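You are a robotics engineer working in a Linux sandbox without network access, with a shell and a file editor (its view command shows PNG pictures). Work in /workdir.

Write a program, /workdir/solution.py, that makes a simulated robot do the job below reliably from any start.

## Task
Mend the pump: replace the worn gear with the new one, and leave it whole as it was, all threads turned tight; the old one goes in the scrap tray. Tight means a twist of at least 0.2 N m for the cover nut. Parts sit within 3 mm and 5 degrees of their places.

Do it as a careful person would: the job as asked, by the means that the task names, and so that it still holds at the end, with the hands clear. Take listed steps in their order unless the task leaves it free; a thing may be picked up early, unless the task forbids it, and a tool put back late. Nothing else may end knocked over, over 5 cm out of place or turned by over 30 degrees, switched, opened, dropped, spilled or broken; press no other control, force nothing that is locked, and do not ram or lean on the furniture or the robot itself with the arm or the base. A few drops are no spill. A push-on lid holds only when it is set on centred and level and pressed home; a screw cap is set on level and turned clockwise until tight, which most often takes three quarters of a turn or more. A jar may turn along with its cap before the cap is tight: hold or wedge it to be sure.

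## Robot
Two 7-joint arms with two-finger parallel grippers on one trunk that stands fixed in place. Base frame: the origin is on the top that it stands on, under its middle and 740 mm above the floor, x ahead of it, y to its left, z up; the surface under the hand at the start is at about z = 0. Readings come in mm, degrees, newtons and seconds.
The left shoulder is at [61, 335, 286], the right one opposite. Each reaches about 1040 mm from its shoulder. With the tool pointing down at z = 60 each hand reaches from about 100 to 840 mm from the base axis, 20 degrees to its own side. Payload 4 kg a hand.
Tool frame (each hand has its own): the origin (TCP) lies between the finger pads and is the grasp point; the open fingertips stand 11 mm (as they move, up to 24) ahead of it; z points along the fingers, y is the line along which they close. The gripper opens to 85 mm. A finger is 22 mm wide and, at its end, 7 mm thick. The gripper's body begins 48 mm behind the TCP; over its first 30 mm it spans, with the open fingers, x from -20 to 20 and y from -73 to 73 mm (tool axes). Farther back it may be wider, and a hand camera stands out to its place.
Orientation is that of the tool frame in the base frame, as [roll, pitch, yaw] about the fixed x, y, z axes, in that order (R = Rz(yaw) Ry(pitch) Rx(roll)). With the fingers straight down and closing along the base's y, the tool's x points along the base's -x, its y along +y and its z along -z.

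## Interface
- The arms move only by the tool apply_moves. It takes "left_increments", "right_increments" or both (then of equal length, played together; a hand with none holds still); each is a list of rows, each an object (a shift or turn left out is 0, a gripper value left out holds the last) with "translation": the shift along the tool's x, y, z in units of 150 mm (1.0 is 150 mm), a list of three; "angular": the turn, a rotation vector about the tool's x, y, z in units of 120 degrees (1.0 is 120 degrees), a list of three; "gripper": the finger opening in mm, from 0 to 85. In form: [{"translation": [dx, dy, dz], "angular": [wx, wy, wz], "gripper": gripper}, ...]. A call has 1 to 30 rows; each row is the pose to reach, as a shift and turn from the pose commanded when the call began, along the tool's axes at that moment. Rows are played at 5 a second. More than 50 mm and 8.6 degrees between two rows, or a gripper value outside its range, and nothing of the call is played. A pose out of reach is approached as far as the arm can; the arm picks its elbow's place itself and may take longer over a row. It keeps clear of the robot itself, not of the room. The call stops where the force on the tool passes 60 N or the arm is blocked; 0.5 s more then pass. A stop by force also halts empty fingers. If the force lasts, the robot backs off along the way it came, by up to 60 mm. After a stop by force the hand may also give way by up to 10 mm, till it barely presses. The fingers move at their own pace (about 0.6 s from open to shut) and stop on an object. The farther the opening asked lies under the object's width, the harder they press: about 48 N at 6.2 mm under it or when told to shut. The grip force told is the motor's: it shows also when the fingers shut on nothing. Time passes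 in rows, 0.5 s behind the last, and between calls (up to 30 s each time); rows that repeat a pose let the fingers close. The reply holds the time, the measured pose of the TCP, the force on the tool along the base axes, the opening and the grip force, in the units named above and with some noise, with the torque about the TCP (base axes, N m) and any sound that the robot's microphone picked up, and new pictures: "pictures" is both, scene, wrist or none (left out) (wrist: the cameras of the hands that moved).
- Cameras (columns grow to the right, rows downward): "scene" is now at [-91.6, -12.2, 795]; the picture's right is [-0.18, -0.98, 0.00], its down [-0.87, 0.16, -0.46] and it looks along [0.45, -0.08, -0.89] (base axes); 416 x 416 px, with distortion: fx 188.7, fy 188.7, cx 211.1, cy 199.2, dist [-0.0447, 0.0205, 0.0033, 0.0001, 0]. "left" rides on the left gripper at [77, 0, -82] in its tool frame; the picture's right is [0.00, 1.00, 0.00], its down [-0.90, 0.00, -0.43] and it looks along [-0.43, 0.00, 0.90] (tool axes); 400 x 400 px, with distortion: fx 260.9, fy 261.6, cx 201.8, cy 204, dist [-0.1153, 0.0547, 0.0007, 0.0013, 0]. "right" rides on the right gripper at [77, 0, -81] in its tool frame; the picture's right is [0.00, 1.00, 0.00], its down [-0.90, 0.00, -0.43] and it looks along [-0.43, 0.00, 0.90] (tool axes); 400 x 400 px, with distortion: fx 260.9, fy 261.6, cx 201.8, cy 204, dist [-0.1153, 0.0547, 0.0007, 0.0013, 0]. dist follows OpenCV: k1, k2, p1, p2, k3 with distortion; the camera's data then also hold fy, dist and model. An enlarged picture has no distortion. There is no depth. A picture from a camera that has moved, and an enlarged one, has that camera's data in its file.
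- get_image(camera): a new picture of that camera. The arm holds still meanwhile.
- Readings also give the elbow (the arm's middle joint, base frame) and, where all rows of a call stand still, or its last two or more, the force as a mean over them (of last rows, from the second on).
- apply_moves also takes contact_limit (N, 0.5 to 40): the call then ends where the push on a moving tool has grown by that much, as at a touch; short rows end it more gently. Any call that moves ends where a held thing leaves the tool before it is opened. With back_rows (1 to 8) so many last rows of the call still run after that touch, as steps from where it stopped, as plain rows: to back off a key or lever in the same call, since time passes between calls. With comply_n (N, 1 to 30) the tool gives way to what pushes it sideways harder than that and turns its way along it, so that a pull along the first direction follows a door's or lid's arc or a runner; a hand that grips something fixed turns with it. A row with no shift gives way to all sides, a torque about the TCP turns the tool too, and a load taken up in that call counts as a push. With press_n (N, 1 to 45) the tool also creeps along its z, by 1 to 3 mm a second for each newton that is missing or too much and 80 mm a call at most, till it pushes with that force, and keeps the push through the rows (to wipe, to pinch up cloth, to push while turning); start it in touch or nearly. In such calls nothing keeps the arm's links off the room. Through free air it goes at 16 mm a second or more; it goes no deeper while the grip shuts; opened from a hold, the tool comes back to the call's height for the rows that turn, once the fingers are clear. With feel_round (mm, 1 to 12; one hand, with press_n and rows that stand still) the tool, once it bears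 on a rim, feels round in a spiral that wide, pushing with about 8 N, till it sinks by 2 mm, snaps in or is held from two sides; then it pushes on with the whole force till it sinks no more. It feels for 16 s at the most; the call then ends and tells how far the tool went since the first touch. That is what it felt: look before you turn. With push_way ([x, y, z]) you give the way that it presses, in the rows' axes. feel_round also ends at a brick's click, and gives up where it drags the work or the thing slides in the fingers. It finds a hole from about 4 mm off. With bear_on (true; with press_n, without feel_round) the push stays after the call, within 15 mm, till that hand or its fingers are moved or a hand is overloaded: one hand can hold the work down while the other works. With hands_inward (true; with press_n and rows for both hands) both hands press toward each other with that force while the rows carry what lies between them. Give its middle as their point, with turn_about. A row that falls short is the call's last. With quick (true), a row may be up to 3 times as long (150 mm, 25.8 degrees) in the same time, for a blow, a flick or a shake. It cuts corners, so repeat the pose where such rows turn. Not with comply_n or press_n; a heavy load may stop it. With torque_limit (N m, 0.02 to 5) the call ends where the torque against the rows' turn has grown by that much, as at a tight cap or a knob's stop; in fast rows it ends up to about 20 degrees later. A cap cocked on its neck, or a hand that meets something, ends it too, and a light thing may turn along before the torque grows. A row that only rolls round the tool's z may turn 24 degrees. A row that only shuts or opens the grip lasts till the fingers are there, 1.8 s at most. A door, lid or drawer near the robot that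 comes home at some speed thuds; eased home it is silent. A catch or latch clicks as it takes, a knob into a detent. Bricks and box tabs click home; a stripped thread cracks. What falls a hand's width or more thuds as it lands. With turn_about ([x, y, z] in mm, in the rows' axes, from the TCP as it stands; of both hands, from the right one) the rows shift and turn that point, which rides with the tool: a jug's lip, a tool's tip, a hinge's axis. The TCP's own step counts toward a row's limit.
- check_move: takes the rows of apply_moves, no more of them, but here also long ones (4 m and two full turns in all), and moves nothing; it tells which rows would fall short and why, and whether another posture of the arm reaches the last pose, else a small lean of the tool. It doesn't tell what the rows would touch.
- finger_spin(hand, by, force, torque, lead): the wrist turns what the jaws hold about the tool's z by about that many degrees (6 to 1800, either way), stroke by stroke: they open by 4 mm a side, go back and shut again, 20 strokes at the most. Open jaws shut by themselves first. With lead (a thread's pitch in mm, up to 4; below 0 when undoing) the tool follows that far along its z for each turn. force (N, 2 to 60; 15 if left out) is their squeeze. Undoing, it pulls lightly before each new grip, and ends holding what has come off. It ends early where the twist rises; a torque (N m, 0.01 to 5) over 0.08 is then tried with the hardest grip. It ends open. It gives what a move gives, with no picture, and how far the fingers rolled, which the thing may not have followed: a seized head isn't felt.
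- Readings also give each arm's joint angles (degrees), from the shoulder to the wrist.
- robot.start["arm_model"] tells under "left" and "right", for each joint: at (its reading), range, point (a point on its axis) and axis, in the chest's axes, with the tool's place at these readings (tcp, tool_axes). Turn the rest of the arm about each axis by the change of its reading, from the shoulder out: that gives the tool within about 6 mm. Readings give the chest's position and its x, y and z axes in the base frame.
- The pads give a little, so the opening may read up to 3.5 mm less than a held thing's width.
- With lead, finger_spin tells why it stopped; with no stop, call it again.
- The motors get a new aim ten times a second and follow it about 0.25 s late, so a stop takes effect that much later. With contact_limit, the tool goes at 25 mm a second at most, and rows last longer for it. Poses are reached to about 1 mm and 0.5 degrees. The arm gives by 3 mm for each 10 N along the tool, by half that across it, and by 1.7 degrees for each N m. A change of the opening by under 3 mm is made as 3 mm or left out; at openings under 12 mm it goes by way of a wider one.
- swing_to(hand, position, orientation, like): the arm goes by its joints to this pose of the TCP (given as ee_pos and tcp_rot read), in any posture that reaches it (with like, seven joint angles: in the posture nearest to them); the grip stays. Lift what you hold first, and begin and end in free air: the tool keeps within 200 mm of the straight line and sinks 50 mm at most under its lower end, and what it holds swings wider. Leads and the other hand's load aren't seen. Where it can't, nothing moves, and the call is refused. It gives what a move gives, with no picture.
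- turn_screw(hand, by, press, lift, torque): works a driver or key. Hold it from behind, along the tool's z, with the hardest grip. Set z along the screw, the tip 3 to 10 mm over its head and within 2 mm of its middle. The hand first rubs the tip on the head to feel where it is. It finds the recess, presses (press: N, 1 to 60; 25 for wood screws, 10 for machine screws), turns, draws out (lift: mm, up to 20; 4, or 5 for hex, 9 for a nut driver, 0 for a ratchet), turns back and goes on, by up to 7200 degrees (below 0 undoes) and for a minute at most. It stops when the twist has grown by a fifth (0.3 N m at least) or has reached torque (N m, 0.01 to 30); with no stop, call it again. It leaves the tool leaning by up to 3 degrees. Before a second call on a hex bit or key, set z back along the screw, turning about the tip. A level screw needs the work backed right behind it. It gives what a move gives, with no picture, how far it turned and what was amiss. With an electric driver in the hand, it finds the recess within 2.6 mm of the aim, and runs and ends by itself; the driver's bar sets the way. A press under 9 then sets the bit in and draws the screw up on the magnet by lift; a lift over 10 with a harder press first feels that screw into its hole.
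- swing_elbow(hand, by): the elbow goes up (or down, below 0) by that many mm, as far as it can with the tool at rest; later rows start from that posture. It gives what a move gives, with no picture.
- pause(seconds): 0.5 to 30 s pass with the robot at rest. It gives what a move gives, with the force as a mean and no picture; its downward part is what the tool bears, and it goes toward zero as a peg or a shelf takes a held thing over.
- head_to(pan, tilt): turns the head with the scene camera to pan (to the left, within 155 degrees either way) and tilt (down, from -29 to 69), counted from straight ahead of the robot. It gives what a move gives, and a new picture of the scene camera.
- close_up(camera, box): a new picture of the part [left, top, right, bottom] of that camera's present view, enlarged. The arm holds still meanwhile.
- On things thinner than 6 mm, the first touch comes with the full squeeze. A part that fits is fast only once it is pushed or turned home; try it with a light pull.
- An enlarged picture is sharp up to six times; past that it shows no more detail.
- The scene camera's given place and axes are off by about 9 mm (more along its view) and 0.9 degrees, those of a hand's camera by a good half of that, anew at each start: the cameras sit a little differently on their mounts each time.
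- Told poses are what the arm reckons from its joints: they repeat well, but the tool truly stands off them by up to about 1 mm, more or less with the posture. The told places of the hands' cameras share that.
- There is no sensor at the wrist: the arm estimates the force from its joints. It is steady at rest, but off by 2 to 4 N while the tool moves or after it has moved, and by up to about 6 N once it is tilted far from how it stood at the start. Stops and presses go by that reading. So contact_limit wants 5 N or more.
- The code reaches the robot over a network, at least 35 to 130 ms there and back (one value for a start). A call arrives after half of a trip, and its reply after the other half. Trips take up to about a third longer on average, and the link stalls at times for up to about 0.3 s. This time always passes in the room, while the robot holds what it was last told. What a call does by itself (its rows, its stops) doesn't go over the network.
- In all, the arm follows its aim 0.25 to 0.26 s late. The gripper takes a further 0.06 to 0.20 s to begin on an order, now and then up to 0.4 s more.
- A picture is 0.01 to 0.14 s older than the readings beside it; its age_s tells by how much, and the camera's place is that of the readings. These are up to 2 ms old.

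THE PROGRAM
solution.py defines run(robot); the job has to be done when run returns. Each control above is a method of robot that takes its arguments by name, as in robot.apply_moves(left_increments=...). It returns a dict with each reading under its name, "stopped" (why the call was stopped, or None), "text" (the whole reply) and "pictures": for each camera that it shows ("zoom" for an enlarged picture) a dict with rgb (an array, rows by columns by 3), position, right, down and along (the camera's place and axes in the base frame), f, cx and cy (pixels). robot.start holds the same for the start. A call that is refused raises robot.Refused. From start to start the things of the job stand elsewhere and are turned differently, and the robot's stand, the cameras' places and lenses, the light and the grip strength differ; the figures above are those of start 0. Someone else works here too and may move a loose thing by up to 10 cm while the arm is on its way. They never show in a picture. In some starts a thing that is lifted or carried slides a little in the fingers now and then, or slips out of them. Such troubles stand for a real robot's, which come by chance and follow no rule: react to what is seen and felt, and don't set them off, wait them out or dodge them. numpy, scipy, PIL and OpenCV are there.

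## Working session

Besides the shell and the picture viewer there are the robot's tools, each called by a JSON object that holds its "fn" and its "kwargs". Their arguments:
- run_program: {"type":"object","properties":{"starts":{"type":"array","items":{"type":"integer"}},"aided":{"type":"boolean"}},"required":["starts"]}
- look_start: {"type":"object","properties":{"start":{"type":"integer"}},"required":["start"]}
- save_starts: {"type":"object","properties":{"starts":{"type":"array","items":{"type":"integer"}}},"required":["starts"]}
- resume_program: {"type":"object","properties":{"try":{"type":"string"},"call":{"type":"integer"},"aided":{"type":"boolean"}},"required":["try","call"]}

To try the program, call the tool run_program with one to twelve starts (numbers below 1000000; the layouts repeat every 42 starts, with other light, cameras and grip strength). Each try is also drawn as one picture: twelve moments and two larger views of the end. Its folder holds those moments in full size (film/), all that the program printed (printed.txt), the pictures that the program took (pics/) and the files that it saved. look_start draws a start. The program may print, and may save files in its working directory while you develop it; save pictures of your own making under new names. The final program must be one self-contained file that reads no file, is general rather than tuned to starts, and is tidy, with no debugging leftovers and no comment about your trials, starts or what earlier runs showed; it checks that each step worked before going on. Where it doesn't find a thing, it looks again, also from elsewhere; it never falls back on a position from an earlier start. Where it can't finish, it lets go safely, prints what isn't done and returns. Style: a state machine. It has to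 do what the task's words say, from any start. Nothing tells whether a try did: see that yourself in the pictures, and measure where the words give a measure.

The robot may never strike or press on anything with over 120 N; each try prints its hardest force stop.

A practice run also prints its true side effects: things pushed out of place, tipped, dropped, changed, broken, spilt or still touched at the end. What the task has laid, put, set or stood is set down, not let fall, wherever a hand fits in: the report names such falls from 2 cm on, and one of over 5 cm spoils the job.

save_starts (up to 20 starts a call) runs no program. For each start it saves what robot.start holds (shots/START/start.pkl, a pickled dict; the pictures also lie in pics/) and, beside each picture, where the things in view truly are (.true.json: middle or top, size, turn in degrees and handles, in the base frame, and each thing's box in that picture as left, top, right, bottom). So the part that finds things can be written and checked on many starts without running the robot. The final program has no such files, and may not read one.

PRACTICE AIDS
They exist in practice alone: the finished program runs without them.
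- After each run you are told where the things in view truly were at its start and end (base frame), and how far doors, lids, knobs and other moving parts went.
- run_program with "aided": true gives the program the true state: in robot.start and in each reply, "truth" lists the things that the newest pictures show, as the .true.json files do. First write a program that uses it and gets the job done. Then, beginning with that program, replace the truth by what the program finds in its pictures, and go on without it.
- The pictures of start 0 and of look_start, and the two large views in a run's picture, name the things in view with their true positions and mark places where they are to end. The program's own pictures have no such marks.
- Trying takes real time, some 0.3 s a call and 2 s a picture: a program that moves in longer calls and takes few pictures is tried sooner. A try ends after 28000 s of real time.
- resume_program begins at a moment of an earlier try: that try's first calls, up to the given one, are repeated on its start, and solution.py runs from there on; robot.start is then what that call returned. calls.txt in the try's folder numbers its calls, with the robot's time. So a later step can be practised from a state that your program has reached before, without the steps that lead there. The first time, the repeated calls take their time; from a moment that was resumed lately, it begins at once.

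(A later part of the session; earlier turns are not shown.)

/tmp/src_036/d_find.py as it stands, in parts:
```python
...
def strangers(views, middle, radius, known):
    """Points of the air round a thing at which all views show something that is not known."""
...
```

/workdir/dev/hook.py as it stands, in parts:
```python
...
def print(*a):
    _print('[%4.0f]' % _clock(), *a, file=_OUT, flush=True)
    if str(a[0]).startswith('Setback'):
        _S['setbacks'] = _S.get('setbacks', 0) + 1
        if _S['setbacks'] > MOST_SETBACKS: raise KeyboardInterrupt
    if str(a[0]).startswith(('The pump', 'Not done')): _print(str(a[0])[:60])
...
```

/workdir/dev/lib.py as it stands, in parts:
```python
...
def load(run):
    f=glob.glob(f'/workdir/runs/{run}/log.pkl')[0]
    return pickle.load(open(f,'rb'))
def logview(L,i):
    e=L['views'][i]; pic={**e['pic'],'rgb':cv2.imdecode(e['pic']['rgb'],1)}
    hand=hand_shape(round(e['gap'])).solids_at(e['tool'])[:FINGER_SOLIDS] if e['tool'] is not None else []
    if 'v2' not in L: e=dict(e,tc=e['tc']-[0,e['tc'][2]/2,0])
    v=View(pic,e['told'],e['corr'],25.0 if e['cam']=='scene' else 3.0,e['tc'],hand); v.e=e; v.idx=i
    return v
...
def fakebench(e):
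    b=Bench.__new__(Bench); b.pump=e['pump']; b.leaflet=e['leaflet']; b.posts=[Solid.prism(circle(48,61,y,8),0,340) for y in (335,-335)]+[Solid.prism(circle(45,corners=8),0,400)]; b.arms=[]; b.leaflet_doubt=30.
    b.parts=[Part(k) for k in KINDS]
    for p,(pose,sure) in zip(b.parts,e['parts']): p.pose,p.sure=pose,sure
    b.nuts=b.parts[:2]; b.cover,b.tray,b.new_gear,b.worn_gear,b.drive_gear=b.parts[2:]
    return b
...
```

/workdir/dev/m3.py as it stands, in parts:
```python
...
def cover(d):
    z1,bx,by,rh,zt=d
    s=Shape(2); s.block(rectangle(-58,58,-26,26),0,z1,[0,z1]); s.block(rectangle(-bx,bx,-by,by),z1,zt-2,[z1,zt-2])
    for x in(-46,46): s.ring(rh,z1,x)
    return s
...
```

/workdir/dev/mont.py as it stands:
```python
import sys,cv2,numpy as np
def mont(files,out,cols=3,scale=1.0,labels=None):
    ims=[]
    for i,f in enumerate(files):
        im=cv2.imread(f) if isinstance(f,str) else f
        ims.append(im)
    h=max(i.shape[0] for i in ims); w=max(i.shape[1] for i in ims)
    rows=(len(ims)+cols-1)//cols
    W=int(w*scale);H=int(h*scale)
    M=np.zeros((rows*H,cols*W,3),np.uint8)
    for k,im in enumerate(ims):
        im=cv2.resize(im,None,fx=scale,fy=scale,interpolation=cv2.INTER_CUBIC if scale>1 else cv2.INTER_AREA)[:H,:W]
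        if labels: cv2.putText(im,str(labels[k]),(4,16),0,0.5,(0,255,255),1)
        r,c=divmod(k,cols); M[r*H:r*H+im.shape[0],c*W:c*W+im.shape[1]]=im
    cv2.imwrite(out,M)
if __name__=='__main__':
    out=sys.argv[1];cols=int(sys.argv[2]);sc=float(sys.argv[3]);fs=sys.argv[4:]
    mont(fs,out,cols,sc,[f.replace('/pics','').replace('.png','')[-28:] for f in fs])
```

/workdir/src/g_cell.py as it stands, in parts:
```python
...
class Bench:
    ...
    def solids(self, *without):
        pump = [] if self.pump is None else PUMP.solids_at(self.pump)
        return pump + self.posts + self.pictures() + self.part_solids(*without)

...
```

```bash
cd /workdir; cat src/h_job.py; cat dev/hook.py dev/build.sh dev/t42.py dev/t43.py dev/t41.py
```

```text
# ---------------------------------------------------------------------------
# The job
# ---------------------------------------------------------------------------

class State(enum.Enum):
    SURVEY = "finding the pump"
    MEASURE_PUMP = "measuring the pump"
    FIND_NEW_GEAR = "finding the new gear"
    UNDO_NUT = "undoing the cover nuts"
    PARK_NUT = "laying the cover nuts aside"
    PARK_COVER = "taking the cover off"
    LOOK_INSIDE = "finding the worn gear"
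    SCRAP_WORN_GEAR = "putting the worn gear into the scrap tray"
    FIT_NEW_GEAR = "putting the new gear in"
    FIT_COVER = "putting the cover on"
    START_NUT = "putting the cover nuts on"
    TIGHTEN_NUT = "tightening the cover nuts"
    INSPECT = "looking the pump over"
    DONE = "done"


MOST_VISITS = 20
TURNING_GRIP = Grip(38, 26.5, 42)
TIGHT_TORQUES = (0.45, 0.45, 0.38, 0.32)    # N m; the later ones are for fingers that slip, all well over 0.2


class Job:
    """A state machine. Each state looks whether its aim is met, and else does one step toward it."""

    def __init__(self, robot):
        self.bench = Bench(robot)
        self.stud, self.pocket, self.scrapping_arm = 0, 0, None

    def run(self):
        state, visits, last_setback = State.SURVEY, collections.Counter(), None
        while state is not State.DONE:
            visits[state, self.stud] += 1
            if visits[state, self.stud] > MOST_VISITS:
                return self.give_up(state)
            try:
                state = getattr(self, state.name.lower())()
            except (Setback, ValueError) as setback:    # the latter from a picture that gives no solution
                print(f"Setback while {state.value}: {setback}.")
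                self.recover()
                if str(setback) == last_setback:
                    self.bench.rest_both()
                last_setback = str(setback)
        print("The pump is mended.")

    def give_up(self, state):
        self.recover()
        with contextlib.suppress(Setback):
            for arm in self.bench.arms:
                self.bench.rise(arm, REST_HEIGHT)
        states = list(State)
        print("Not done:", "; ".join(left.value for left in states[states.index(state):-1]) + ".")

    def recover(self):
        """Empties the hands without letting anything fall, and lifts them clear."""
        bench = self.bench
        for arm in bench.arms:
            with contextlib.suppress(Setback):
                bench.link.call("pause", seconds=0.5)
                arm.aim = arm.pose
                arm.mind_load(None)
                if arm.held:
                    bench.lift(arm)
                    bench.set_aside(arm.held, arm)
            with contextlib.suppress(Setback):
                if arm.held:
                    arm.held.sure = False
                    arm.feel_to(shift(z=-arm.held.pose[2, 3] - 10) @ arm.aim, PUSH)
            with contextlib.suppress(Setback):
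                if arm.held or arm.reading("finger_force") > 5:
                    arm.let_go(min(85.0, max(arm.gap + 16, 30.0)))
                bench.rise(arm, 170)

    # Seats

    @property
    def nut(self):
        return self.bench.nuts[self.stud]

    def nut_seat(self, height=NUT_SEAT):
        return shift(STUDS[self.stud], 0, height)

    def nut_is_on_stud(self):
        return self.bench.sits_at(self.nut, self.nut_seat(), THREAD_START - NUT_SEAT + 2.5)

    def is_aside(self, part):
        return not self.bench.over_pump(part.middle)

    # Getting to know the bench

    def survey(self):
        bench, pump = self.bench, None
        for arm in bench.arms:
            bench.rise(arm, REST_HEIGHT - 30)
        bench.rest_both()
        bench.link.call("head_to", pan=0, tilt=62)
        bench.leaflet = find_leaflet(bench.scene.close_up(bench.scene.shoot(), np.array([480.0, 0, 100]), 520))
        for view in bench.search_views():
            if pump is None:
                pump = find_pump(view, bench.pictures())
            if bench.tray.pose is None:
                bench.tray.pose = next((flat_pose(*point[:2], 0) for point in bench.sightings(bench.tray, view)), None)
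            if pump is not None and bench.tray.pose is not None:
                break
        if pump is None:
            raise Setback("the pump is not in view")
        bench.pump = pump
        bench.cover.seen_at(bench.pump @ shift(z=HOUSING_TOP))
        for nut, x in zip(bench.nuts, STUDS):
            nut.seen_at(bench.pump @ shift(x, 0, NUT_SEAT))
        bench.worker = self.scrapping_arm = min(bench.arms, key=self.awkwardness)
        return State.MEASURE_PUMP

    def awkwardness(self, arm):
        def radius(part):
            return norm((spot(part.pose) - arm.shoulder)[:2])

        tray = self.bench.tray
        return (sum(max(0.0, 300 - radius(nut), radius(nut) - 620) for nut in self.bench.nuts)
                + (0.0 if tray.pose is None else 0.1 * radius(tray)))

    def measure_pump(self):
        self.bench.calibrate(self.bench.worker)
        return State.FIND_NEW_GEAR

    def find_new_gear(self):
        self.bench.locate(self.bench.new_gear)
        return State.UNDO_NUT

    # Opening the pump

    def come_to_nut(self, sense):
        """Brings the open fingers round the nut, wound up for a stroke; gives the stroke's angle."""
        bench, arm = self.bench, self.bench.worker
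        for half in (150, 125, 100, 70):
            tool = self.turning_pose(-sense * half)
            if bench.begin([grasp(arm, tool, TURNING_GRIP)], self.nut):
                break
        else:
            raise Setback("the nut is out of reach")
        if not (bench.check(arm, self.nut) and self.nut_is_on_stud()):
            self.nut.sure = False
            raise Setback("the nut is not seen on its stud")
        tool = self.turning_pose(-sense * half)
        arm.slide(shift(z=25) @ tool)
        if arm.feel_to(tool, PUSH) > 3:
            raise Setback("the fingers met something at the nut")
        ends = [half + end for end in (150, 125, 100, 70) if arm.can_follow(arm.rolled(sense * (half + end)))]
        return half, max(ends, default=half)

    def turning_pose(self, twist):
        """The hand on the stud's axis at the nut's height."""
        height = np.clip(self.nut.pose[2, 3], NUT_SEAT, THREAD_START) + TURNING_GRIP.height
        point = spot(self.bench.pump @ self.nut_seat(height))
        return shift(*point) @ turn(z=bearing(point - self.bench.worker.shoulder) + twist) @ FINGERS_DOWN

    def stroke(self, angle, **limits):
        """Grips the nut and turns it; tells why the turn ended early, or None."""
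        arm = self.bench.worker
        arm.grip(TURNING_GRIP.width)
        before = arm.twist()
        why = arm.play(arm.rolled(angle, angle / 360 * THREAD_PITCH), **limits)
        self.nut.pose = shift(z=(arm.twist() - before) / 360 * THREAD_PITCH) @ self.nut.pose
        return why

    def wind_back(self, twist):
        arm = self.bench.worker
        arm.play([arm.aim, *arm.rolled(twist - arm.twist()), self.turning_pose(twist)], TURNING_GRIP.opening)

    def undo_nut(self):
        self.bench.locate(self.nut)
        if self.nut_is_on_stud():
            self.unscrew()
        return State.PARK_NUT

    def unscrew(self):
        """Turns the nut off its thread and lifts it."""
        bench, arm = self.bench, self.bench.worker
        half, angle = self.come_to_nut(1)
        for _ in range(int(12 * 360 / angle)):
            self.stroke(angle)
            if self.nut.pose[2, 3] > THREAD_START - 0.5 and self.nut_is_free():
                break
            self.wind_back(-half)
        else:
            raise Setback("the nut does not come free")
        self.nut.pose = bench.pump @ self.nut_seat(THREAD_START)
        arm.let_go(TURNING_GRIP.opening)
        arm.slide(shift(z=THREAD_START + COVER_NUT.straight.height + 2 - arm.aim[2, 3]) @ arm.aim)
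        self.nut.sure = False
        arm.take_hold(self.nut, COVER_NUT.straight.width)
        bench.lift(arm)

    def nut_is_free(self):
        """Pulls lightly: a nut that is off its thread rises with the hand."""
        arm = self.bench.worker
        aim, height, force = arm.aim, arm.pose[2, 3], arm.reading("contact_force")[2]
        arm.play([shift(z=2.5) @ aim, shift(z=5) @ aim, shift(z=5) @ aim])
        free = arm.pose[2, 3] > height + 3.2 and arm.reading("contact_force")[2] > force - 7
        arm.play([shift(z=2.5) @ aim, aim])
        return free

    def park_nut(self):
        bench = self.bench
        if not bench.holder(self.nut):
            bench.locate(self.nut)
            if self.nut_is_on_stud():
                return State.UNDO_NUT
            if self.is_aside(self.nut):
                self.stud = 1 - self.stud
                return State.UNDO_NUT if self.stud else State.PARK_COVER
        bench.set_aside(self.nut, bench.worker)
        return State.PARK_NUT

    def park_cover(self):
        bench = self.bench
        bench.locate(bench.cover)
        if self.is_aside(bench.cover):
            return State.LOOK_INSIDE
        bench.set_aside(bench.cover, bench.worker)
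        return State.PARK_COVER

    def look_inside(self):
        bench = self.bench
        middle = place(bench.pump, [0, 0, HOUSING_TOP])
        camera, view = bench.look_at(middle, 60)
        view = camera.close_up(view, middle, 50)
        rustiness = [sample(rust(view), view.project(place(bench.pump, at_height(circle(9, x), HOUSING_TOP)))).mean()
                     for x in POCKETS]
        if abs(rustiness[0] - rustiness[1]) < 0.2:
            raise Setback("neither gear looks worn")
        self.pocket = int(np.argmax(rustiness))
        bench.worn_gear.seen_at(bench.pump @ flat_pose(POCKETS[self.pocket], 0, TOOTH_ANGLE / 2, GEAR_SEAT))
        bench.drive_gear.seen_at(bench.pump @ shift(POCKETS[1 - self.pocket], 0, GEAR_SEAT))
        return State.SCRAP_WORN_GEAR

    # Changing the gear

    def scrap_worn_gear(self):
        bench, gear = self.bench, self.bench.worn_gear
        bench.locate(bench.tray)
        if not (bench.is_in_tray(gear) and bench.tray_holds_something()):
            bench.locate(gear)
        if bench.is_in_tray(gear):
            return State.FIT_NEW_GEAR
        arm = bench.take(gear, bench.grasps(self.scrapping_arm, gear, to_right=False))
        if arm and not bench.put_in_tray(arm):
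            self.scrapping_arm = bench.other(arm)
        if not arm or arm.held:
            bench.set_aside(gear, self.scrapping_arm)
        return State.SCRAP_WORN_GEAR

    def fit(self, part, seat, entry):
        """Puts a part on its seat if it can be taken squarely, and else stands it up within reach."""
        bench = self.bench
        heading = yaw_of(bench.pump) if bench.over_pump(part.middle) else None
        if bench.take(part, straight_grasps(bench.worker, part, heading)):
            bench.insert(bench.worker, seat, entry)
        else:
            bench.set_aside(part, bench.worker)

    def fit_new_gear(self):
        bench, gear = self.bench, self.bench.new_gear
        bench.locate(gear)
        if bench.sits_at(gear, shift(POCKETS[self.pocket], 0, GEAR_SEAT)):
            return State.FIT_COVER
        bench.recheck(bench.drive_gear)
        meshing = TOOTH_ANGLE / 2 - yaw_of(inverse(bench.pump) @ bench.drive_gear.pose)
        self.fit(gear, flat_pose(POCKETS[self.pocket], 0, meshing, GEAR_SEAT), HOUSING_TOP)
        return State.FIT_NEW_GEAR

    # Closing the pump

    def fit_cover(self):
        bench, seat = self.bench, shift(z=HOUSING_TOP)
        bench.locate(bench.cover)
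        if bench.sits_at(bench.cover, seat):
            return State.START_NUT
        self.fit(bench.cover, seat, STUD_TOP)
        return State.FIT_COVER

    def start_nut(self):
        self.bench.locate(self.nut)
        if self.nut_is_on_stud():
            return State.TIGHTEN_NUT
        self.fit(self.nut, self.nut_seat(THREAD_START), STUD_TOP)
        return State.START_NUT

    def tighten_nut(self):
        bench, arm = self.bench, self.bench.worker
        bench.locate(self.nut)
        if not self.nut_is_on_stud():
            return State.START_NUT
        half, angle = self.come_to_nut(-1)
        torques = iter(TIGHT_TORQUES)
        for _ in range(int(12 * 360 / angle)):
            overdue = self.nut.pose[2, 3] < NUT_SEAT - 1
            if self.stroke(-angle, torque_limit=0.4) or overdue:
                if self.nut_is_tight(next(torques, TIGHT_TORQUES[-1]) if overdue else TIGHT_TORQUES[0]):
                    break
            self.wind_back(half)
        else:
            raise Setback("the nut does not get tight")
        arm.set_gap(TURNING_GRIP.opening)
        bench.back_off(arm)
        self.nut.pose, self.nut.sure = bench.pump @ self.nut_seat(), False
        bench.locate(self.nut)
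        if not bench.sits_at(self.nut, self.nut_seat()):
            if self.nut_is_on_stud():
                self.unscrew()
            raise Setback("the nut got tight before it was down on the cover")
        self.stud = 1 - self.stud
        return State.START_NUT if self.stud else State.INSPECT

    def nut_is_tight(self, torque):
        """Tight means that the twist rises to the torque twice running."""
        arm = self.bench.worker
        for _ in range(2):
            reply = self.bench.link.call("finger_spin", hand=arm.side, by=90, force=25, torque=torque,
                                         lead=THREAD_PITCH)
            arm.aim = arm.pose
            if "torque" not in (reply["stopped"] or ""):
                return False
        return True

    def inspect(self):
        bench = self.bench
        if not (bench.recheck(bench.cover) and bench.sits_at(bench.cover, shift(z=HOUSING_TOP))):
            raise Setback("the cover is not seen on its seat")
        for arm in bench.arms:
            bench.rise(arm, REST_HEIGHT - 100)
        return State.DONE


def run(robot):
    Job(robot).run()


# ======================= DEV ONLY =======================
import pickle as _pk, time as _tm, traceback as _tb
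np.set_printoptions(precision=1, suppress=True, linewidth=200)
_LOG = []; _S = {}
def _clock(): return _S['link'].readings.get('clock', 0) if 'link' in _S else 0
_OUT = open('log.txt', 'w'); _print = print
def print(*a):
    _print('[%4.0f]' % _clock(), *a, file=_OUT, flush=True)
    if str(a[0]).startswith('Setback'):
        _S['setbacks'] = _S.get('setbacks', 0) + 1
        if _S['setbacks'] > MOST_SETBACKS: raise KeyboardInterrupt
    if str(a[0]).startswith(('The pump', 'Not done')): _print(str(a[0])[:60])
_say = print; MOST_SETBACKS = 4
def _fmt(p): return 'None' if p is None else '%s y%.1f t%.1f' % (spot(p), yaw_of(p), tilt_of(p))
_NAMES = {'cover': 'pump cover'}
def _truth(part):
    T = [t for t in _S.get('truth', []) if t['name'] == _NAMES.get(part.kind.name, part.kind.name) and 'centre' in t]
    if not T or part.pose is None: return ''
    c = place(part.pose, [0, 0, {'cover': 11, 'cover nut': 13.5, 'scrap tray': 15}.get(part.kind.name, 21.5)])
    t = min(T, key=lambda t: norm(c - t['centre']))
    return 'err %s dyaw %.1f ttilt %s' % (c - t['centre'], wrap(yaw_of(part.pose) - t['yaw'], part.kind.symmetry), t.get('tilt'))
def _wrap(cls, name, after):
    f = getattr(cls, name)
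    def g(*a, **k):
        r = f(*a, **k); after(r, *a, **k); return r
    setattr(cls, name, g)
def _call(r, link, name, **k):
    _S['link'] = link; _S['n'] = _S.get('n', 0) + 1
    if 'truth' in r: _S['truth'] = r['truth']
    if name == 'check_move':
        for key in r:
            if 'fall short' in key: _S['short'] = _S.get('short', 0) + 1; _S['short'] % 5 == 1 and _say('   check_move:', str(r[key])[:150])
    elif r.get('stopped') and 'force on the tool changed' not in r['stopped'] or 'heard' in r['text'] or 'feel_round' in k or name == 'finger_spin':
        _say('   ', name, [x for x in k if 'incr' not in x], [l[:170] for l in r['text'].split('\n') if not l.startswith(('chest', 'head', 'left_', 'right_', 'left joints', 'right joints', 'truth', 'clock'))])
_wrap(Link, 'call', _call)
def _view(v, cam, pic):
    v.idx = len(_LOG); a = cam.arm
    b = _S['job'].bench
    _LOG.append(dict(cam=cam.name, pic={**pic, 'rgb': cv2.imencode('.png', pic['rgb'])[1]}, told=v.told, corr=cam.correction, tc=v.table_colour, tool=a and a.pose, gap=a and a.gap, truth=_S.get('truth'), clock=_clock(),
                     pump=b.pump, leaflet=b.leaflet, parts=[(p.pose, p.sure) for p in b.parts], held=a and a.held and b.parts.index(a.held)))
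_wrap(Camera, 'view_of', _view)
def _bf(r, b, part, views, seeds, *a):
    ids = [v.idx for v in views]; _S['merit'] = max(r[1], _S['merit']) if ids == _S.get('views') else r[1]; _S['views'] = ids; _S.setdefault('fits', []).append((b.parts.index(part), _S['views'], seeds, a, r))
_wrap(Bench, 'best_fit', _bf)
_wrap(Bench, 'check', lambda r, b, arm, p: _say('  check', p.kind.name, _S['views'], '%.2f' % _S['merit'], _fmt(p.pose), _truth(p)))
_wrap(Bench, 'check_hold', lambda r, b, arm: _say('  hold', arm.held.kind.name, _S['views'], '%.2f' % _S['merit'], spot(arm.hold), 'tilt %.1f' % lean_of(arm.hold), _truth(arm.held)))
_wrap(Bench, 'measure', lambda r, b, p, pt: _say('  measure', p.kind.name, pt, r, _S.get('views'), '%.2f' % _S.get('merit', 0), _fmt(p.pose), _truth(p)))
_wrap(Bench, 'calibrate', lambda r, b, arm: _say('  calibrate', arm.side, spot(b.cameras[arm].correction), turn_of(b.cameras[arm].correction).round(2).tolist(), 'pump', _fmt(b.pump)))
_wrap(Bench, 'free_spot', lambda r, b, p, arms: _say('  spot', p.kind.name, spot(r)[:2], 'view', len(_LOG) - 1))
_wrap(Bench, 'take', lambda r, b, p, m: _say('  take', p.kind.name, r and (r.side, 'lean %.0f gap %.1f' % (lean_of(r.aim), r.gap)), len(m)))
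_wrap(Bench, 'lower', lambda r, b, m: _say('  lowered', 'lean %.0f' % lean_of(m.touch), 'short', _S['short_by']))
_wrap(Bench, 'push_home', lambda r, b, arm, tool: _say('  push_home', r, spot(arm.pose) - spot(tool), _truth(arm.held)))
_wrap(Bench, 'come_out', lambda r, b, a: _say('  COME_OUT', a.side, r, a.polar(a.aim), _tb.extract_stack()[-4].name))
_wrap(Arm, 'unwind', lambda r, a: _say('  UNWIND', a.side, a.reading('joint angles'), spot(a.pose)))
def _wound(r, a, *x, **k):
    w = a.is_wound_up()
    if w != _S.get(('w', a.side), False): _S['w', a.side] = w; _say('  wound', a.side, w, a.reading('joint angles'))
_wrap(Arm, 'travel', _wound)
_wrap(Arm, 'feel_to', lambda r, *a: _S.__setitem__('short_by', round(r, 1)))
_wrap(Job, 'nut_is_free', lambda r, j: _say('  free?', r, _truth(j.nut)))
_wrap(Job, 'survey', lambda r, j: _say('  survey pump', _fmt(j.bench.pump), 'leaflet', _fmt(j.bench.leaflet), 'tray', _fmt(j.bench.tray.pose), j.bench.worker.side))
def _announce(name):
    f = getattr(Job, name)
    def g(j):
        if _S.get('state') != (name, j.stud): _S['state'] = (name, j.stud); _say(name.upper(), j.stud, 'call', _S.get('n'))
        if name == STOP_AT: raise KeyboardInterrupt
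        return f(j)
    setattr(Job, name, g)
STOP_AT = None
for _st in list(State)[:-1]: _announce(_st.name.lower())
def run(robot):
    j = _S['job'] = Job(robot)
    try: j.run()
    except KeyboardInterrupt: pass
    except Exception: print(_tb.format_exc()); _print('CRASH')
    _pk.dump(dict(v2=1, views=_LOG, fits=_S.get('fits')), open('log.pkl', 'wb'))
    _say('cpu %.0f s, %d pictures' % (_tm.process_time(), len(_LOG)))
    _print(_S.get('state'), 'setbacks', _S.get('setbacks', 0))
#!/bin/bash
# build.sh final | dev [stop state]
cd /workdir; cat src/*.py > solution.py
if [ "$1" = dev ]; then sed "s/^STOP_AT = None/STOP_AT = ${2:+\'$2\'}${2:-None}/; s/'$2'$2/'$2'/" dev/hook.py >> solution.py; fi
python3 -c "import ast;ast.parse(open('solution.py').read())" && wc -l solution.py
exec(open('/workdir/dev/lib.py').read())
L=load('038_start168029'); V={i:logview(L,i) for i in (83,85,87,89,91,93)}
b=fakebench(V[87].e); b.cover.sure=False; print('stale',spot(b.cover.pose))
true=flat_pose(286,-12,-71)
print('from truth',b.best_fit(b.cover,[V[87],V[89]],[true],[4,4,3,6,6,10],COARSE_REACHES)[1])
for f in L['fits']:
    if f[1] in([87,89],[91,93]): print(f[1],len(f[2]),'%.2f'%f[4][1],f[4][0] is not None and (spot(f[4][0]),round(yaw_of(f[4][0])),round(tilt_of(f[4][0]))),[(spot(s).round().tolist(),round(yaw_of(s)),round(tilt_of(s))) for s in f[2]][:6])
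for i in (83,85):
    v=V[i]; bb=fakebench(v.e); bb.cover.sure=False
    print(i,'sightings',bb.sightings(bb.cover,v))
    known=bb.solids(bb.cover,*(o for o in bb.parts if not o.sure and o is not bb.tray))+LEAFLET.solids_at(bb.leaflet)
    middle=v.on_level(v.lens.size*[0.5,0.4],0); reach=min(0.7*v.lens.size[0]/v.pixels_per_mm(middle),300); step=max(4,reach/45)
    poses=[flat_pose(*middle[:2],yaw)@standing_on(0,PUMP_COVER,turn(x=r)) for yaw in range(0,180,6) for r in (0,180)]
    print('  middle',middle,'reach',reach,'step',step)
    for s,p in sweep(COVER,v,poses,reach,step,keep=5,known=known): print('   %.3f'%s,spot(p),round(yaw_of(p)),round(tilt_of(p)))
    print('   at truth',[round(s,3) for s,_ in sweep(COVER,v,[true],12,step,keep=1,known=known)])
for i in (87,89):
    print(i,[(round(s,3),spot(p).round().tolist(),round(yaw_of(p))) for s,p in sweep(COVER,V[i],[flat_pose(290.8,-25.5,y) for y in range(0,180,4)],45,3,keep=4)],'at truth',[round(s,3) for s,_ in sweep(COVER,V[i],[true],3,3,keep=1)])
tile([draw(V[i],COVER,true,1.5) for i in (83,87,89)],3,'/tmp/a.png')
exec(open('/workdir/dev/lib.py').read())
L=load('038_start168029'); V={i:logview(L,i) for i in (83,85,87,89,91,93)}
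b=fakebench(V[87].e); b.cover.sure=False; true=flat_pose(286,-12,-71)
p,s=fit_pose(COVER,[V[87],V[89]],true,[4,4,3,6,6,10],np.maximum(COARSE_REACHES,.95),b.solids(b.cover)); print(spot(p),yaw_of(p),tilt_of(p),s,'room',b.has_room(PUMP_COVER,p),'lowest',COVER.corners_at(p)[:,2].min())
print('corr',spot(V[87].e['corr']),turn_of(V[87].e['corr']))
for i in (87,89):
    p,s=fit_pose(COVER,[V[i]],true,on_table(3,6),np.maximum(COARSE_REACHES,.95)); print(i,spot(p),yaw_of(p),s,'eye',V[i].eye)
p,s=fit_pose(COVER,[V[87],V[89]],true,on_table(3,6),np.maximum(COARSE_REACHES,.95)); print('both on table',spot(p),s)
v=V[83]; bb=fakebench(v.e); px=v.project(np.array([286,-12,10.])).astype(int)
for name,ss in dict(pump=PUMP.solids_at(bb.pump),posts=bb.posts,pictures=bb.pictures(),leaflet=LEAFLET.solids_at(bb.leaflet),parts=bb.part_solids(bb.cover)).items():
    for k,s in enumerate(ss):
        if v.silhouette([s])[px[1],px[0]]: print('masked by',name,k,'depths',place(v.into_camera,s.corners)[:,2].round())
__name__='x'
exec(open('/workdir/dev/t40.py').read())
import time
def fake(b):
    for a in b.arms:
        a.twist=(lambda a: lambda: a.polar(a.aim)[3])(a); a.can_follow=lambda poses: True
        a.travel=(lambda a: lambda poses,gap=None: setattr(a,'aim',poses[-1]) if poses else None)(a)
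for c in CASES:
    j,b,arm=state(*c); fake(b); a0=arm.aim; t=time.time()
    mv=b.begin([grasp(arm,j.turning_pose(-150),TURNING_GRIP)],j.nut); print(c[0],'begin',mv is not None,'%.1f s'%(time.time()-t))
    # every admissible look pose at the gear: can the hand get from there to the nut?
    obs=b.obstacles(); n=direct=ok=0; bad=[]
    for pt in (b.new_gear.middle,np.array([60,-200,15.]),np.array([120,60,15.]),np.array([150,420,15.])):
      for a in b.arms[:1]:
        for m in b.look_moves(a,pt,51,226):
            if a.in_reach(m.hover) and a.is_clear(m.hover,85,obs,8.0):
                n+=1; a.aim=m.hover; g=grasp(a,j.turning_pose(-150),TURNING_GRIP)
                if a.route(g.hover,42,obs): direct+=1
                elif b.begin([g],j.nut): ok+=1
                else: bad.append(a.polar(m.hover).round())
    print('  poses',n,'direct',direct,'by coming out',ok,'stuck',len(bad)); [print('     ',x) for x in bad[:6]]
```

```bash
cd /workdir; python3 dev/t43.py; cat dev/lib.py; cat dev/sub.py; sed -n 1,200p runs/038_start168029/log.txt | cut -c1-200 | tail -60
```

```text
[285.43 -10.17  -2.52] -70.89539063502401 1.806126986458272 0.8214696645736694 room False lowest -4.371171044652899
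corr [-2.45 -1.6   4.95] [ 0.18  0.11 -0.46]
87 [286.   -11.26   0.  ] -71.08104024557787 0.8422779440879822 eye [311.35 -53.55 275.54]
89 [286.16 -11.21   0.  ] -70.96342619968917 0.7353691458702087 eye [ 381.75 -159.16  223.19]
both on table [286.07 -11.23   0.  ] 0.7856008410453796
masked by pictures 0 depths [ 205.  228.   19.   34.   57. -152.]
masked by leaflet 0 depths [ 234.  261.   19.   63.   90. -152.]
import glob,pickle,sys,json
sys.path.insert(0,'/workdir/dev')
from mont import mont
for f in sorted(glob.glob('/workdir/src/*.py')):
    exec(compile(open(f).read(),f,'exec'))
np.set_printoptions(precision=2,suppress=True,linewidth=170)
def draw(view,shape,pose,scale=2,img=None,col=(0,255,0),others=(),gain=1.0):
    if img is None: img=cv2.resize(np.clip(view.rgb[...,::-1]*gain,0,255).astype(np.uint8),None,fx=scale,fy=scale,interpolation=cv2.INTER_CUBIC)
    p,t=shape.seen_edges(pose,view.eye,[*view.hand,*others])
    for u in (view.project(place(pose,p))+0.5)*scale-0.5:
        if abs(u).max()<5000: cv2.circle(img,tuple(int(v) for v in np.round(u*16)),14,col,-1,cv2.LINE_AA,4)
    return img
def rectify(view,pose,x0,x1,y0,y1,z,res):
    xs=np.arange(x0,x1,res); ys=np.arange(y1,y0,-res); X,Y=np.meshgrid(xs,ys)
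    P=place(pose,np.dstack([X,Y,np.full_like(X,z,dtype=float)]))
    return sample(np.ascontiguousarray(view.rgb[...,::-1]),view.project(P))
def tool_of(l):
    T=np.eye(4); T[:3,3]=l[2][0]; T[:3,:3]=l[2][1]; return T
def fit_dims(items,start,spread,reaches):
    """items: list of (view, f) with f(numbers)->(shape,pose)"""
    start=np.array(start,float); spread=np.array(spread,float); n=start.copy()
    for reach in reaches:
        S=[];M=[];W=[]
        for view,f in items:
            s,pose=f(n); pts,tan=s.seen_edges(pose,view.eye,view.hand)
            px,ac=view.crossings(place(pose,pts),tan@pose[:3,:3].T); ins=view.lens.shows(px,4)
            ppm=view.pixels_per_mm(place(pose,pts).mean(0)); rp=max(2.0,reach*ppm)
            miss,st=view.nearest_edges(px,ac,rp); cols=[]
            for e in np.eye(len(n)):
                for h in(1e-4,-1e-4,1e-6):
                    s2,p2=f(n+h*e)
                    if s2 is s: q=pts
                    else: q=s2.seen_edges(p2,view.eye,view.hand)[0] if (len(s2.points)!=len(s.points) or not np.array_equal(s2.points,s.points) or str(s2.barrels)!=str(s.barrels)) else pts
                    if len(q)==len(pts): break
                cols.append(((view.project(place(p2,q))-px)*ac).sum(1)/h if len(q)==len(pts) else 0*miss)
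            S.append(np.stack(cols,1)/rp);M.append(miss/rp);W.append(st*ins)
        S,M,W=map(np.concatenate,(S,M,W)); step=np.zeros(len(n))
        for w in(1,.5,.25,.25):
            t=W/(1+((M-S@step)/w)**2)**2
            H=(S.T*t)@S+np.diag(spread**-2.); step=np.linalg.solve(H,(S.T*t)@M+(start-n)/spread**2)
        n+=step
    return n

def mkview(pic,corr=None,tc=None,hand=()):
    return View(pic,told_pose(pic),np.eye(4) if corr is None else corr,3.0,table_colour_in(pic['rgb']) if tc is None else tc,hand)
def truth_of(s):
    th={}
    for c in ['scene','left','right']:
        for t in json.load(open(f'/workdir/shots/{s}/pics/000_{c}.true.json'))['things']:
            if 'centre' in t: th[t['name']]=t
    return th

KINDS=[COVER_NUT,COVER_NUT,PUMP_COVER,SCRAP_TRAY,NEW_GEAR,WORN_GEAR,DRIVE_GEAR]
def load(run):
    f=glob.glob(f'/workdir/runs/{run}/log.pkl')[0]
    return pickle.load(open(f,'rb'))
def logview(L,i):
    e=L['views'][i]; pic={**e['pic'],'rgb':cv2.imdecode(e['pic']['rgb'],1)}
    hand=hand_shape(round(e['gap'])).solids_at(e['tool'])[:FINGER_SOLIDS] if e['tool'] is not None else []
    if 'v2' not in L: e=dict(e,tc=e['tc']-[0,e['tc'][2]/2,0])
    v=View(pic,e['told'],e['corr'],25.0 if e['cam']=='scene' else 3.0,e['tc'],hand); v.e=e; v.idx=i
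    return v
def tile(imgs,cols,out,labels=None):
    h=max(i.shape[0] for i in imgs); w=max(i.shape[1] for i in imgs)
    rows=-(-len(imgs)//cols); M=np.zeros((rows*h,cols*w,3),np.uint8)
    for k,i in enumerate(imgs):
        i=i.copy()
        if labels: cv2.putText(i,str(labels[k]),(4,16),0,0.55,(0,0,255),2)
        M[k//cols*h:k//cols*h+i.shape[0],k%cols*w:k%cols*w+i.shape[1]]=i
    cv2.imwrite(out,M)
def fakebench(e):
    b=Bench.__new__(Bench); b.pump=e['pump']; b.leaflet=e['leaflet']; b.posts=[Solid.prism(circle(48,61,y,8),0,340) for y in (335,-335)]+[Solid.prism(circle(45,corners=8),0,400)]; b.arms=[]; b.leaflet_doubt=30.
    b.parts=[Part(k) for k in KINDS]
    for p,(pose,sure) in zip(b.parts,e['parts']): p.pose,p.sure=pose,sure
    b.nuts=b.parts[:2]; b.cover,b.tray,b.new_gear,b.worn_gear,b.drive_gear=b.parts[2:]
    return b
def terr(kind,pose,truth):
    T=[t for t in truth or [] if t['name']=={'cover':'pump cover'}.get(kind.name,kind.name) and 'centre' in t]
    if not T or pose is None: return 'no truth'
    c=place(pose,[0,0,{'cover':11,'cover nut':13.5,'scrap tray':15}.get(kind.name,21.5)]); t=min(T,key=lambda t:norm(c-t['centre']))
    return 'err %s dyaw %.1f tilt %.1f/%s'%(c-t['centre'],wrap(yaw_of(pose)-t['yaw'],kind.symmetry),tilt_of(pose),t.get('tilt'))
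def sub(f,a,b):
    f=f if '/' in f else __import__('glob').glob(f'/workdir/src/{f}_*.py')[0]
    s=open(f).read(); assert s.count(a)==1,(f,s.count(a),a); open(f,'w').write(s.replace(a,b))
def cut(f,a,b,new):
    f=f if '/' in f else __import__('glob').glob(f'/workdir/src/{f}_*.py')[0]
    s=open(f).read(); assert s.count(a)==1,(f,s.count(a),a); i=s.index(a); j=s.index(b,i+1) if b else len(s); open(f,'w').write(s[:i]+new+s[j:])
[  98]   check cover nut [27] 0.90 [ 213.2 -164.2   60. ] y-89.8 t0.0 
[ 178]   free? False 
[ 191]   free? True 
[ 197] PARK_NUT 0 call 103
[ 199]   spot cover nut [ 318.2 -134.3] view 28
[ 207]   lowered lean 0 short 11.9
[ 207]   check cover nut [30] 0.84 [ 317.1 -134.6    0. ] y-129.8 t0.0 
[ 207] UNDO_NUT 1 call 115
[ 216]   check cover nut [32] 0.92 [ 213.  -255.5   60. ] y-89.8 t0.0 
[ 300]   free? False 
[ 314]   free? True 
[ 321] PARK_NUT 1 call 158
[ 324]   spot cover nut [ 347.9 -194. ] view 33
[ 332]   lowered lean 0 short 8.5
[ 332]   check cover nut [35] 0.83 [ 347.5 -195.1    0. ] y-129.8 t0.0 
[ 332] PARK_COVER 0 call 170
[ 335]   spot cover [212.3 -29.5] view 36
[ 339]   check cover [38] 0.84 [ 213.7 -209.2   50.9] y-89.8 t0.0 
[ 346]   take cover ('left', 'lean 0 gap 27.9') 1
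[ 354]   lowered lean 0 short 8.6
[ 354]   check cover [40] 0.85 [212.1 -29.3   0. ] y-89.6 t0.0 
[ 354] LOOK_INSIDE 0 call 190
[ 356] SCRAP_WORN_GEAR 0 call 194
[ 364]   measure scrap tray [ 199.9 -550.4   15. ] True [45, 47] 1.00 [ 203.8 -548.9    0. ] y-89.7 t0.0 
[ 368]   check worn gear [49] 0.93 [ 213.1 -224.7   25.5] y-71.7 t0.0 
[ 376]   take worn gear ('left', 'lean 0 gap 12.0') 9
[ 376]    check_move: row 12 (row 12: the arm would meet the other arm; short by 35.0 mm and 0.0 degrees; no clear posture reaches the last pose from here; it does with the
[ 381]   check scrap tray [51] 0.99 [ 203.7 -548.4    0. ] y-89.9 t0.0 
[ 387]   lowered lean 32 short 7.4
[ 389]   check scrap tray [54] 1.00 [ 203.1 -550.1    0. ] y-89.8 t0.0 
[ 389] FIT_NEW_GEAR 0 call 230
[ 392]   check drive gear [57] 0.96 [ 213.7 -193.4   25.5] y-89.7 t0.0 
[ 392]   take new gear None 10
[ 396]   spot new gear [303.3 -59. ] view 58
[ 404]   check new gear [60] 0.86 [ 33.2 208.4   0. ] y7.7 t0.0 
[ 410]   take new gear ('left', 'lean 28 gap 34.5') 707
[ 423]   lowered lean 28 short 5.1
[ 423]   check new gear [62] 0.84 [301.9 -59.7   0. ] y-9.6 t0.0 
[ 426]   check drive gear [65] 0.98 [ 213.1 -194.9   25.5] y-89.7 t0.0 
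[ 428]   check new gear [67] 0.89 [302.3 -59.2   0. ] y-9.7 t0.0 
[ 434]   take new gear ('left', 'lean 0 gap 12.0') 10
[ 436]   hold new gear [69] 0.89 [ 1.3 -0.4 50. ] tilt 0.4 
[ 440]   push_home True [ 0.1 -0.4  0.1] 
[ 442]   check new gear [71] 0.87 [ 213.5 -225.1   25.5] y36.3 t0.0 
[ 442] FIT_COVER 0 call 281
[ 445]   check cover [73] 0.84 [211.9 -29.2   0. ] y-89.6 t0.0 
[ 451]     apply_moves [] ['stopped in row 2 (left hand): the held thing left the tool; the commanded pose is now the measured one']
[ 451] Setback while putting the cover on: the cover left the fingers.
[ 480]   measure cover [217.5 -45.4  13.4] True [78, 80] 0.80 [214.1 -29.2   0. ] y-86.3 t0.0 
[ 484]   check cover [82] 0.83 [215.1 -28.4   0. ] y-86.2 t0.0 
[ 490] Setback while putting the cover on: the fingers shut at 0 mm, not at 28 mm.
[ 520]   measure cover [290.8 -25.5  13.4] False [87, 89] 0.44 [215.1 -28.4   0. ] y-86.2 t0.0 
[ 533]   measure cover [270.8 414.5   8.6] True [91, 93] 0.61 [320.3 413.1  27.3] y0.2 t118.4 
[ 533]   take cover None 0
[ 551] Setback while putting the cover on: there is no free place for the cover.
[ 553]   take cover None 0
[ 561] Setback while putting the cover on: there is no free place for the cover.
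[ 569]   take cover None 0
[ 576] Setback while putting the cover on: there is no free place for the cover.
[ 576] cpu 74 s, 102 pictures
```

```bash
cd /workdir; grep -h -B4 "fell short" runs/038_*/log.txt | cut -c1-220 | head -50; r=$(grep -l "fell short" runs/038_*/log.txt | head -1); d=$(dirname $r); echo $d; ls $d; sed -n 1,5p $d/calls.txt | cut -c1-200
```

```text
[ 339]   measure scrap tray [ 198.7 -549.6   15. ] True [39, 41] 1.00 [ 202.8 -549.5    0. ] y-89.9 t0.0 
[ 342]   check worn gear [43] 0.90 [ 213.4 -225.1   25.5] y-72.0 t0.0 
[ 350]   take worn gear ('left', 'lean 0 gap 12.2') 9
[ 356]   check scrap tray [45] 1.00 [ 201.8 -549.4    0. ] y-90.0 t0.0 
[ 361] Setback while putting the worn gear into the scrap tray: the left arm fell short: out of reach.
--
[ 347]   measure scrap tray [ 198.5 -550.1   15. ] True [39, 41] 1.00 [ 201.9 -549.9    0. ] y-89.8 t0.0 
[ 351]   check worn gear [43] 0.95 [ 212.2 -224.7   25.5] y-71.7 t0.0 
[ 358]   take worn gear ('left', 'lean 0 gap 12.0') 9
[ 361]   check scrap tray [45] 1.00 [ 201.9 -550.1    0. ] y-89.7 t0.0 
[ 367] Setback while putting the worn gear into the scrap tray: the left arm fell short: out of reach.
--
[ 381]   check worn gear [46] 0.92 [ 213.7 -126.3   25.5] y-71.8 t0.0 
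[ 390]   take worn gear ('left', 'lean 0 gap 12.0') 8
[ 390]    check_move: row 7, 8, 9, 10, 11 (row 7: the arm would meet the other arm; short by 36.0 mm and 3.0 degrees; no clear posture reaches the last pose from here; it d
[ 396]   check scrap tray [48] 1.00 [ 202.3 -450.7    0. ] y90.4 t0.0 
[ 402] Setback while putting the worn gear into the scrap tray: the left arm fell short: out of reach.
--
[ 357]   measure scrap tray [ 201.2 -551.7   15. ] True [42, 44] 1.00 [ 202.2 -550.     0. ] y-90.0 t0.0 
[ 363]   check worn gear [46] 0.94 [ 212.  -225.6   25.5] y-72.1 t0.0 
[ 370]   take worn gear ('left', 'lean 0 gap 12.0') 9
[ 373]   check scrap tray [48] 1.00 [ 201.7 -550.6    0. ] y-89.8 t0.0 
[ 382] Setback while putting the worn gear into the scrap tray: the left arm fell short: out of reach.
--
[ 370]   take worn gear ('left', 'lean 0 gap 11.8') 9
[ 370]    check_move: row 5, 6, 7, 8, 9, 10, 11 (row 5: the arm would meet the other arm; short by 35.0 mm and 4.0 degrees; no clear posture reaches the last pose from here
[ 370]    check_move: row 6, 7, 8, 9, 10, 11, 12, 13, 14 (row 6: the arm would meet the other arm; short by 18.0 mm and 5.0 degrees; no clear posture reaches the last pose 
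[ 378]   check scrap tray [45] 0.88 [ 202.5 -548.9    0. ] y91.5 t0.0 
[ 385] Setback while putting the worn gear into the scrap tray: the left arm fell short: out of reach.
runs/038_start210029
calls.txt
film
film.png
log.pkl
log.txt
pics
printed.txt
solution.py
1 1.4 s apply_moves
2 6.6 s apply_moves
3 12.4 s apply_moves
4 13.6 s head_to
5 13.6 s get_image
```

```bash
cd /workdir; d=runs/038_start210029; awk '$2>353 && $2<366' $d/calls.txt; grep -A5 "fell short" $d/log.txt | cut -c1-200
cat > dev/t44.py <<'E'
exec(open('/workdir/dev/lib.py').read())
L=load('038_start168029')
for a,c,pt in ((90,92,[320,413,20]),(86,88,[286,-12,10]),(77,79,[214,-29,10])):
    V=[logview(L,a),logview(L,c)]; b=fakebench(V[1].e); b.cover.pose=None
    print(a,c,len(strangers(V,np.array(pt,float),66,b.solids())))
E
python3 dev/t44.py
```

```text
199 355.5 s apply_moves
200 355.5 s get_image
201 355.6 s close_up
202 356.6 s apply_moves
203 358.7 s apply_moves
204 359.7 s apply_moves
205 360.6 s apply_moves
206 361.7 s pause
207 362.4 s apply_moves
208 363.5 s pause
209 363.8 s check_move
210 365.3 s apply_moves
211 365.4 s get_image
212 365.4 s get_image
213 365.5 s close_up
214 365.9 s check_move
[ 361] Setback while putting the worn gear into the scrap tray: the left arm fell short: out of reach.
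[ 365]   check scrap tray [48] 1.00 [ 202.3 -550.5    0. ] y-90.0 t0.0 
[ 365] FIT_NEW_GEAR 0 call 213
[ 368]   check drive gear [51] 0.89 [ 211.9 -194.8   25.5] y-89.9 t0.0 
[ 368]   take new gear None 10
[ 372]   spot new gear [302.6 -60.4] view 52
90 92 247
86 88 151
77 79 50
```

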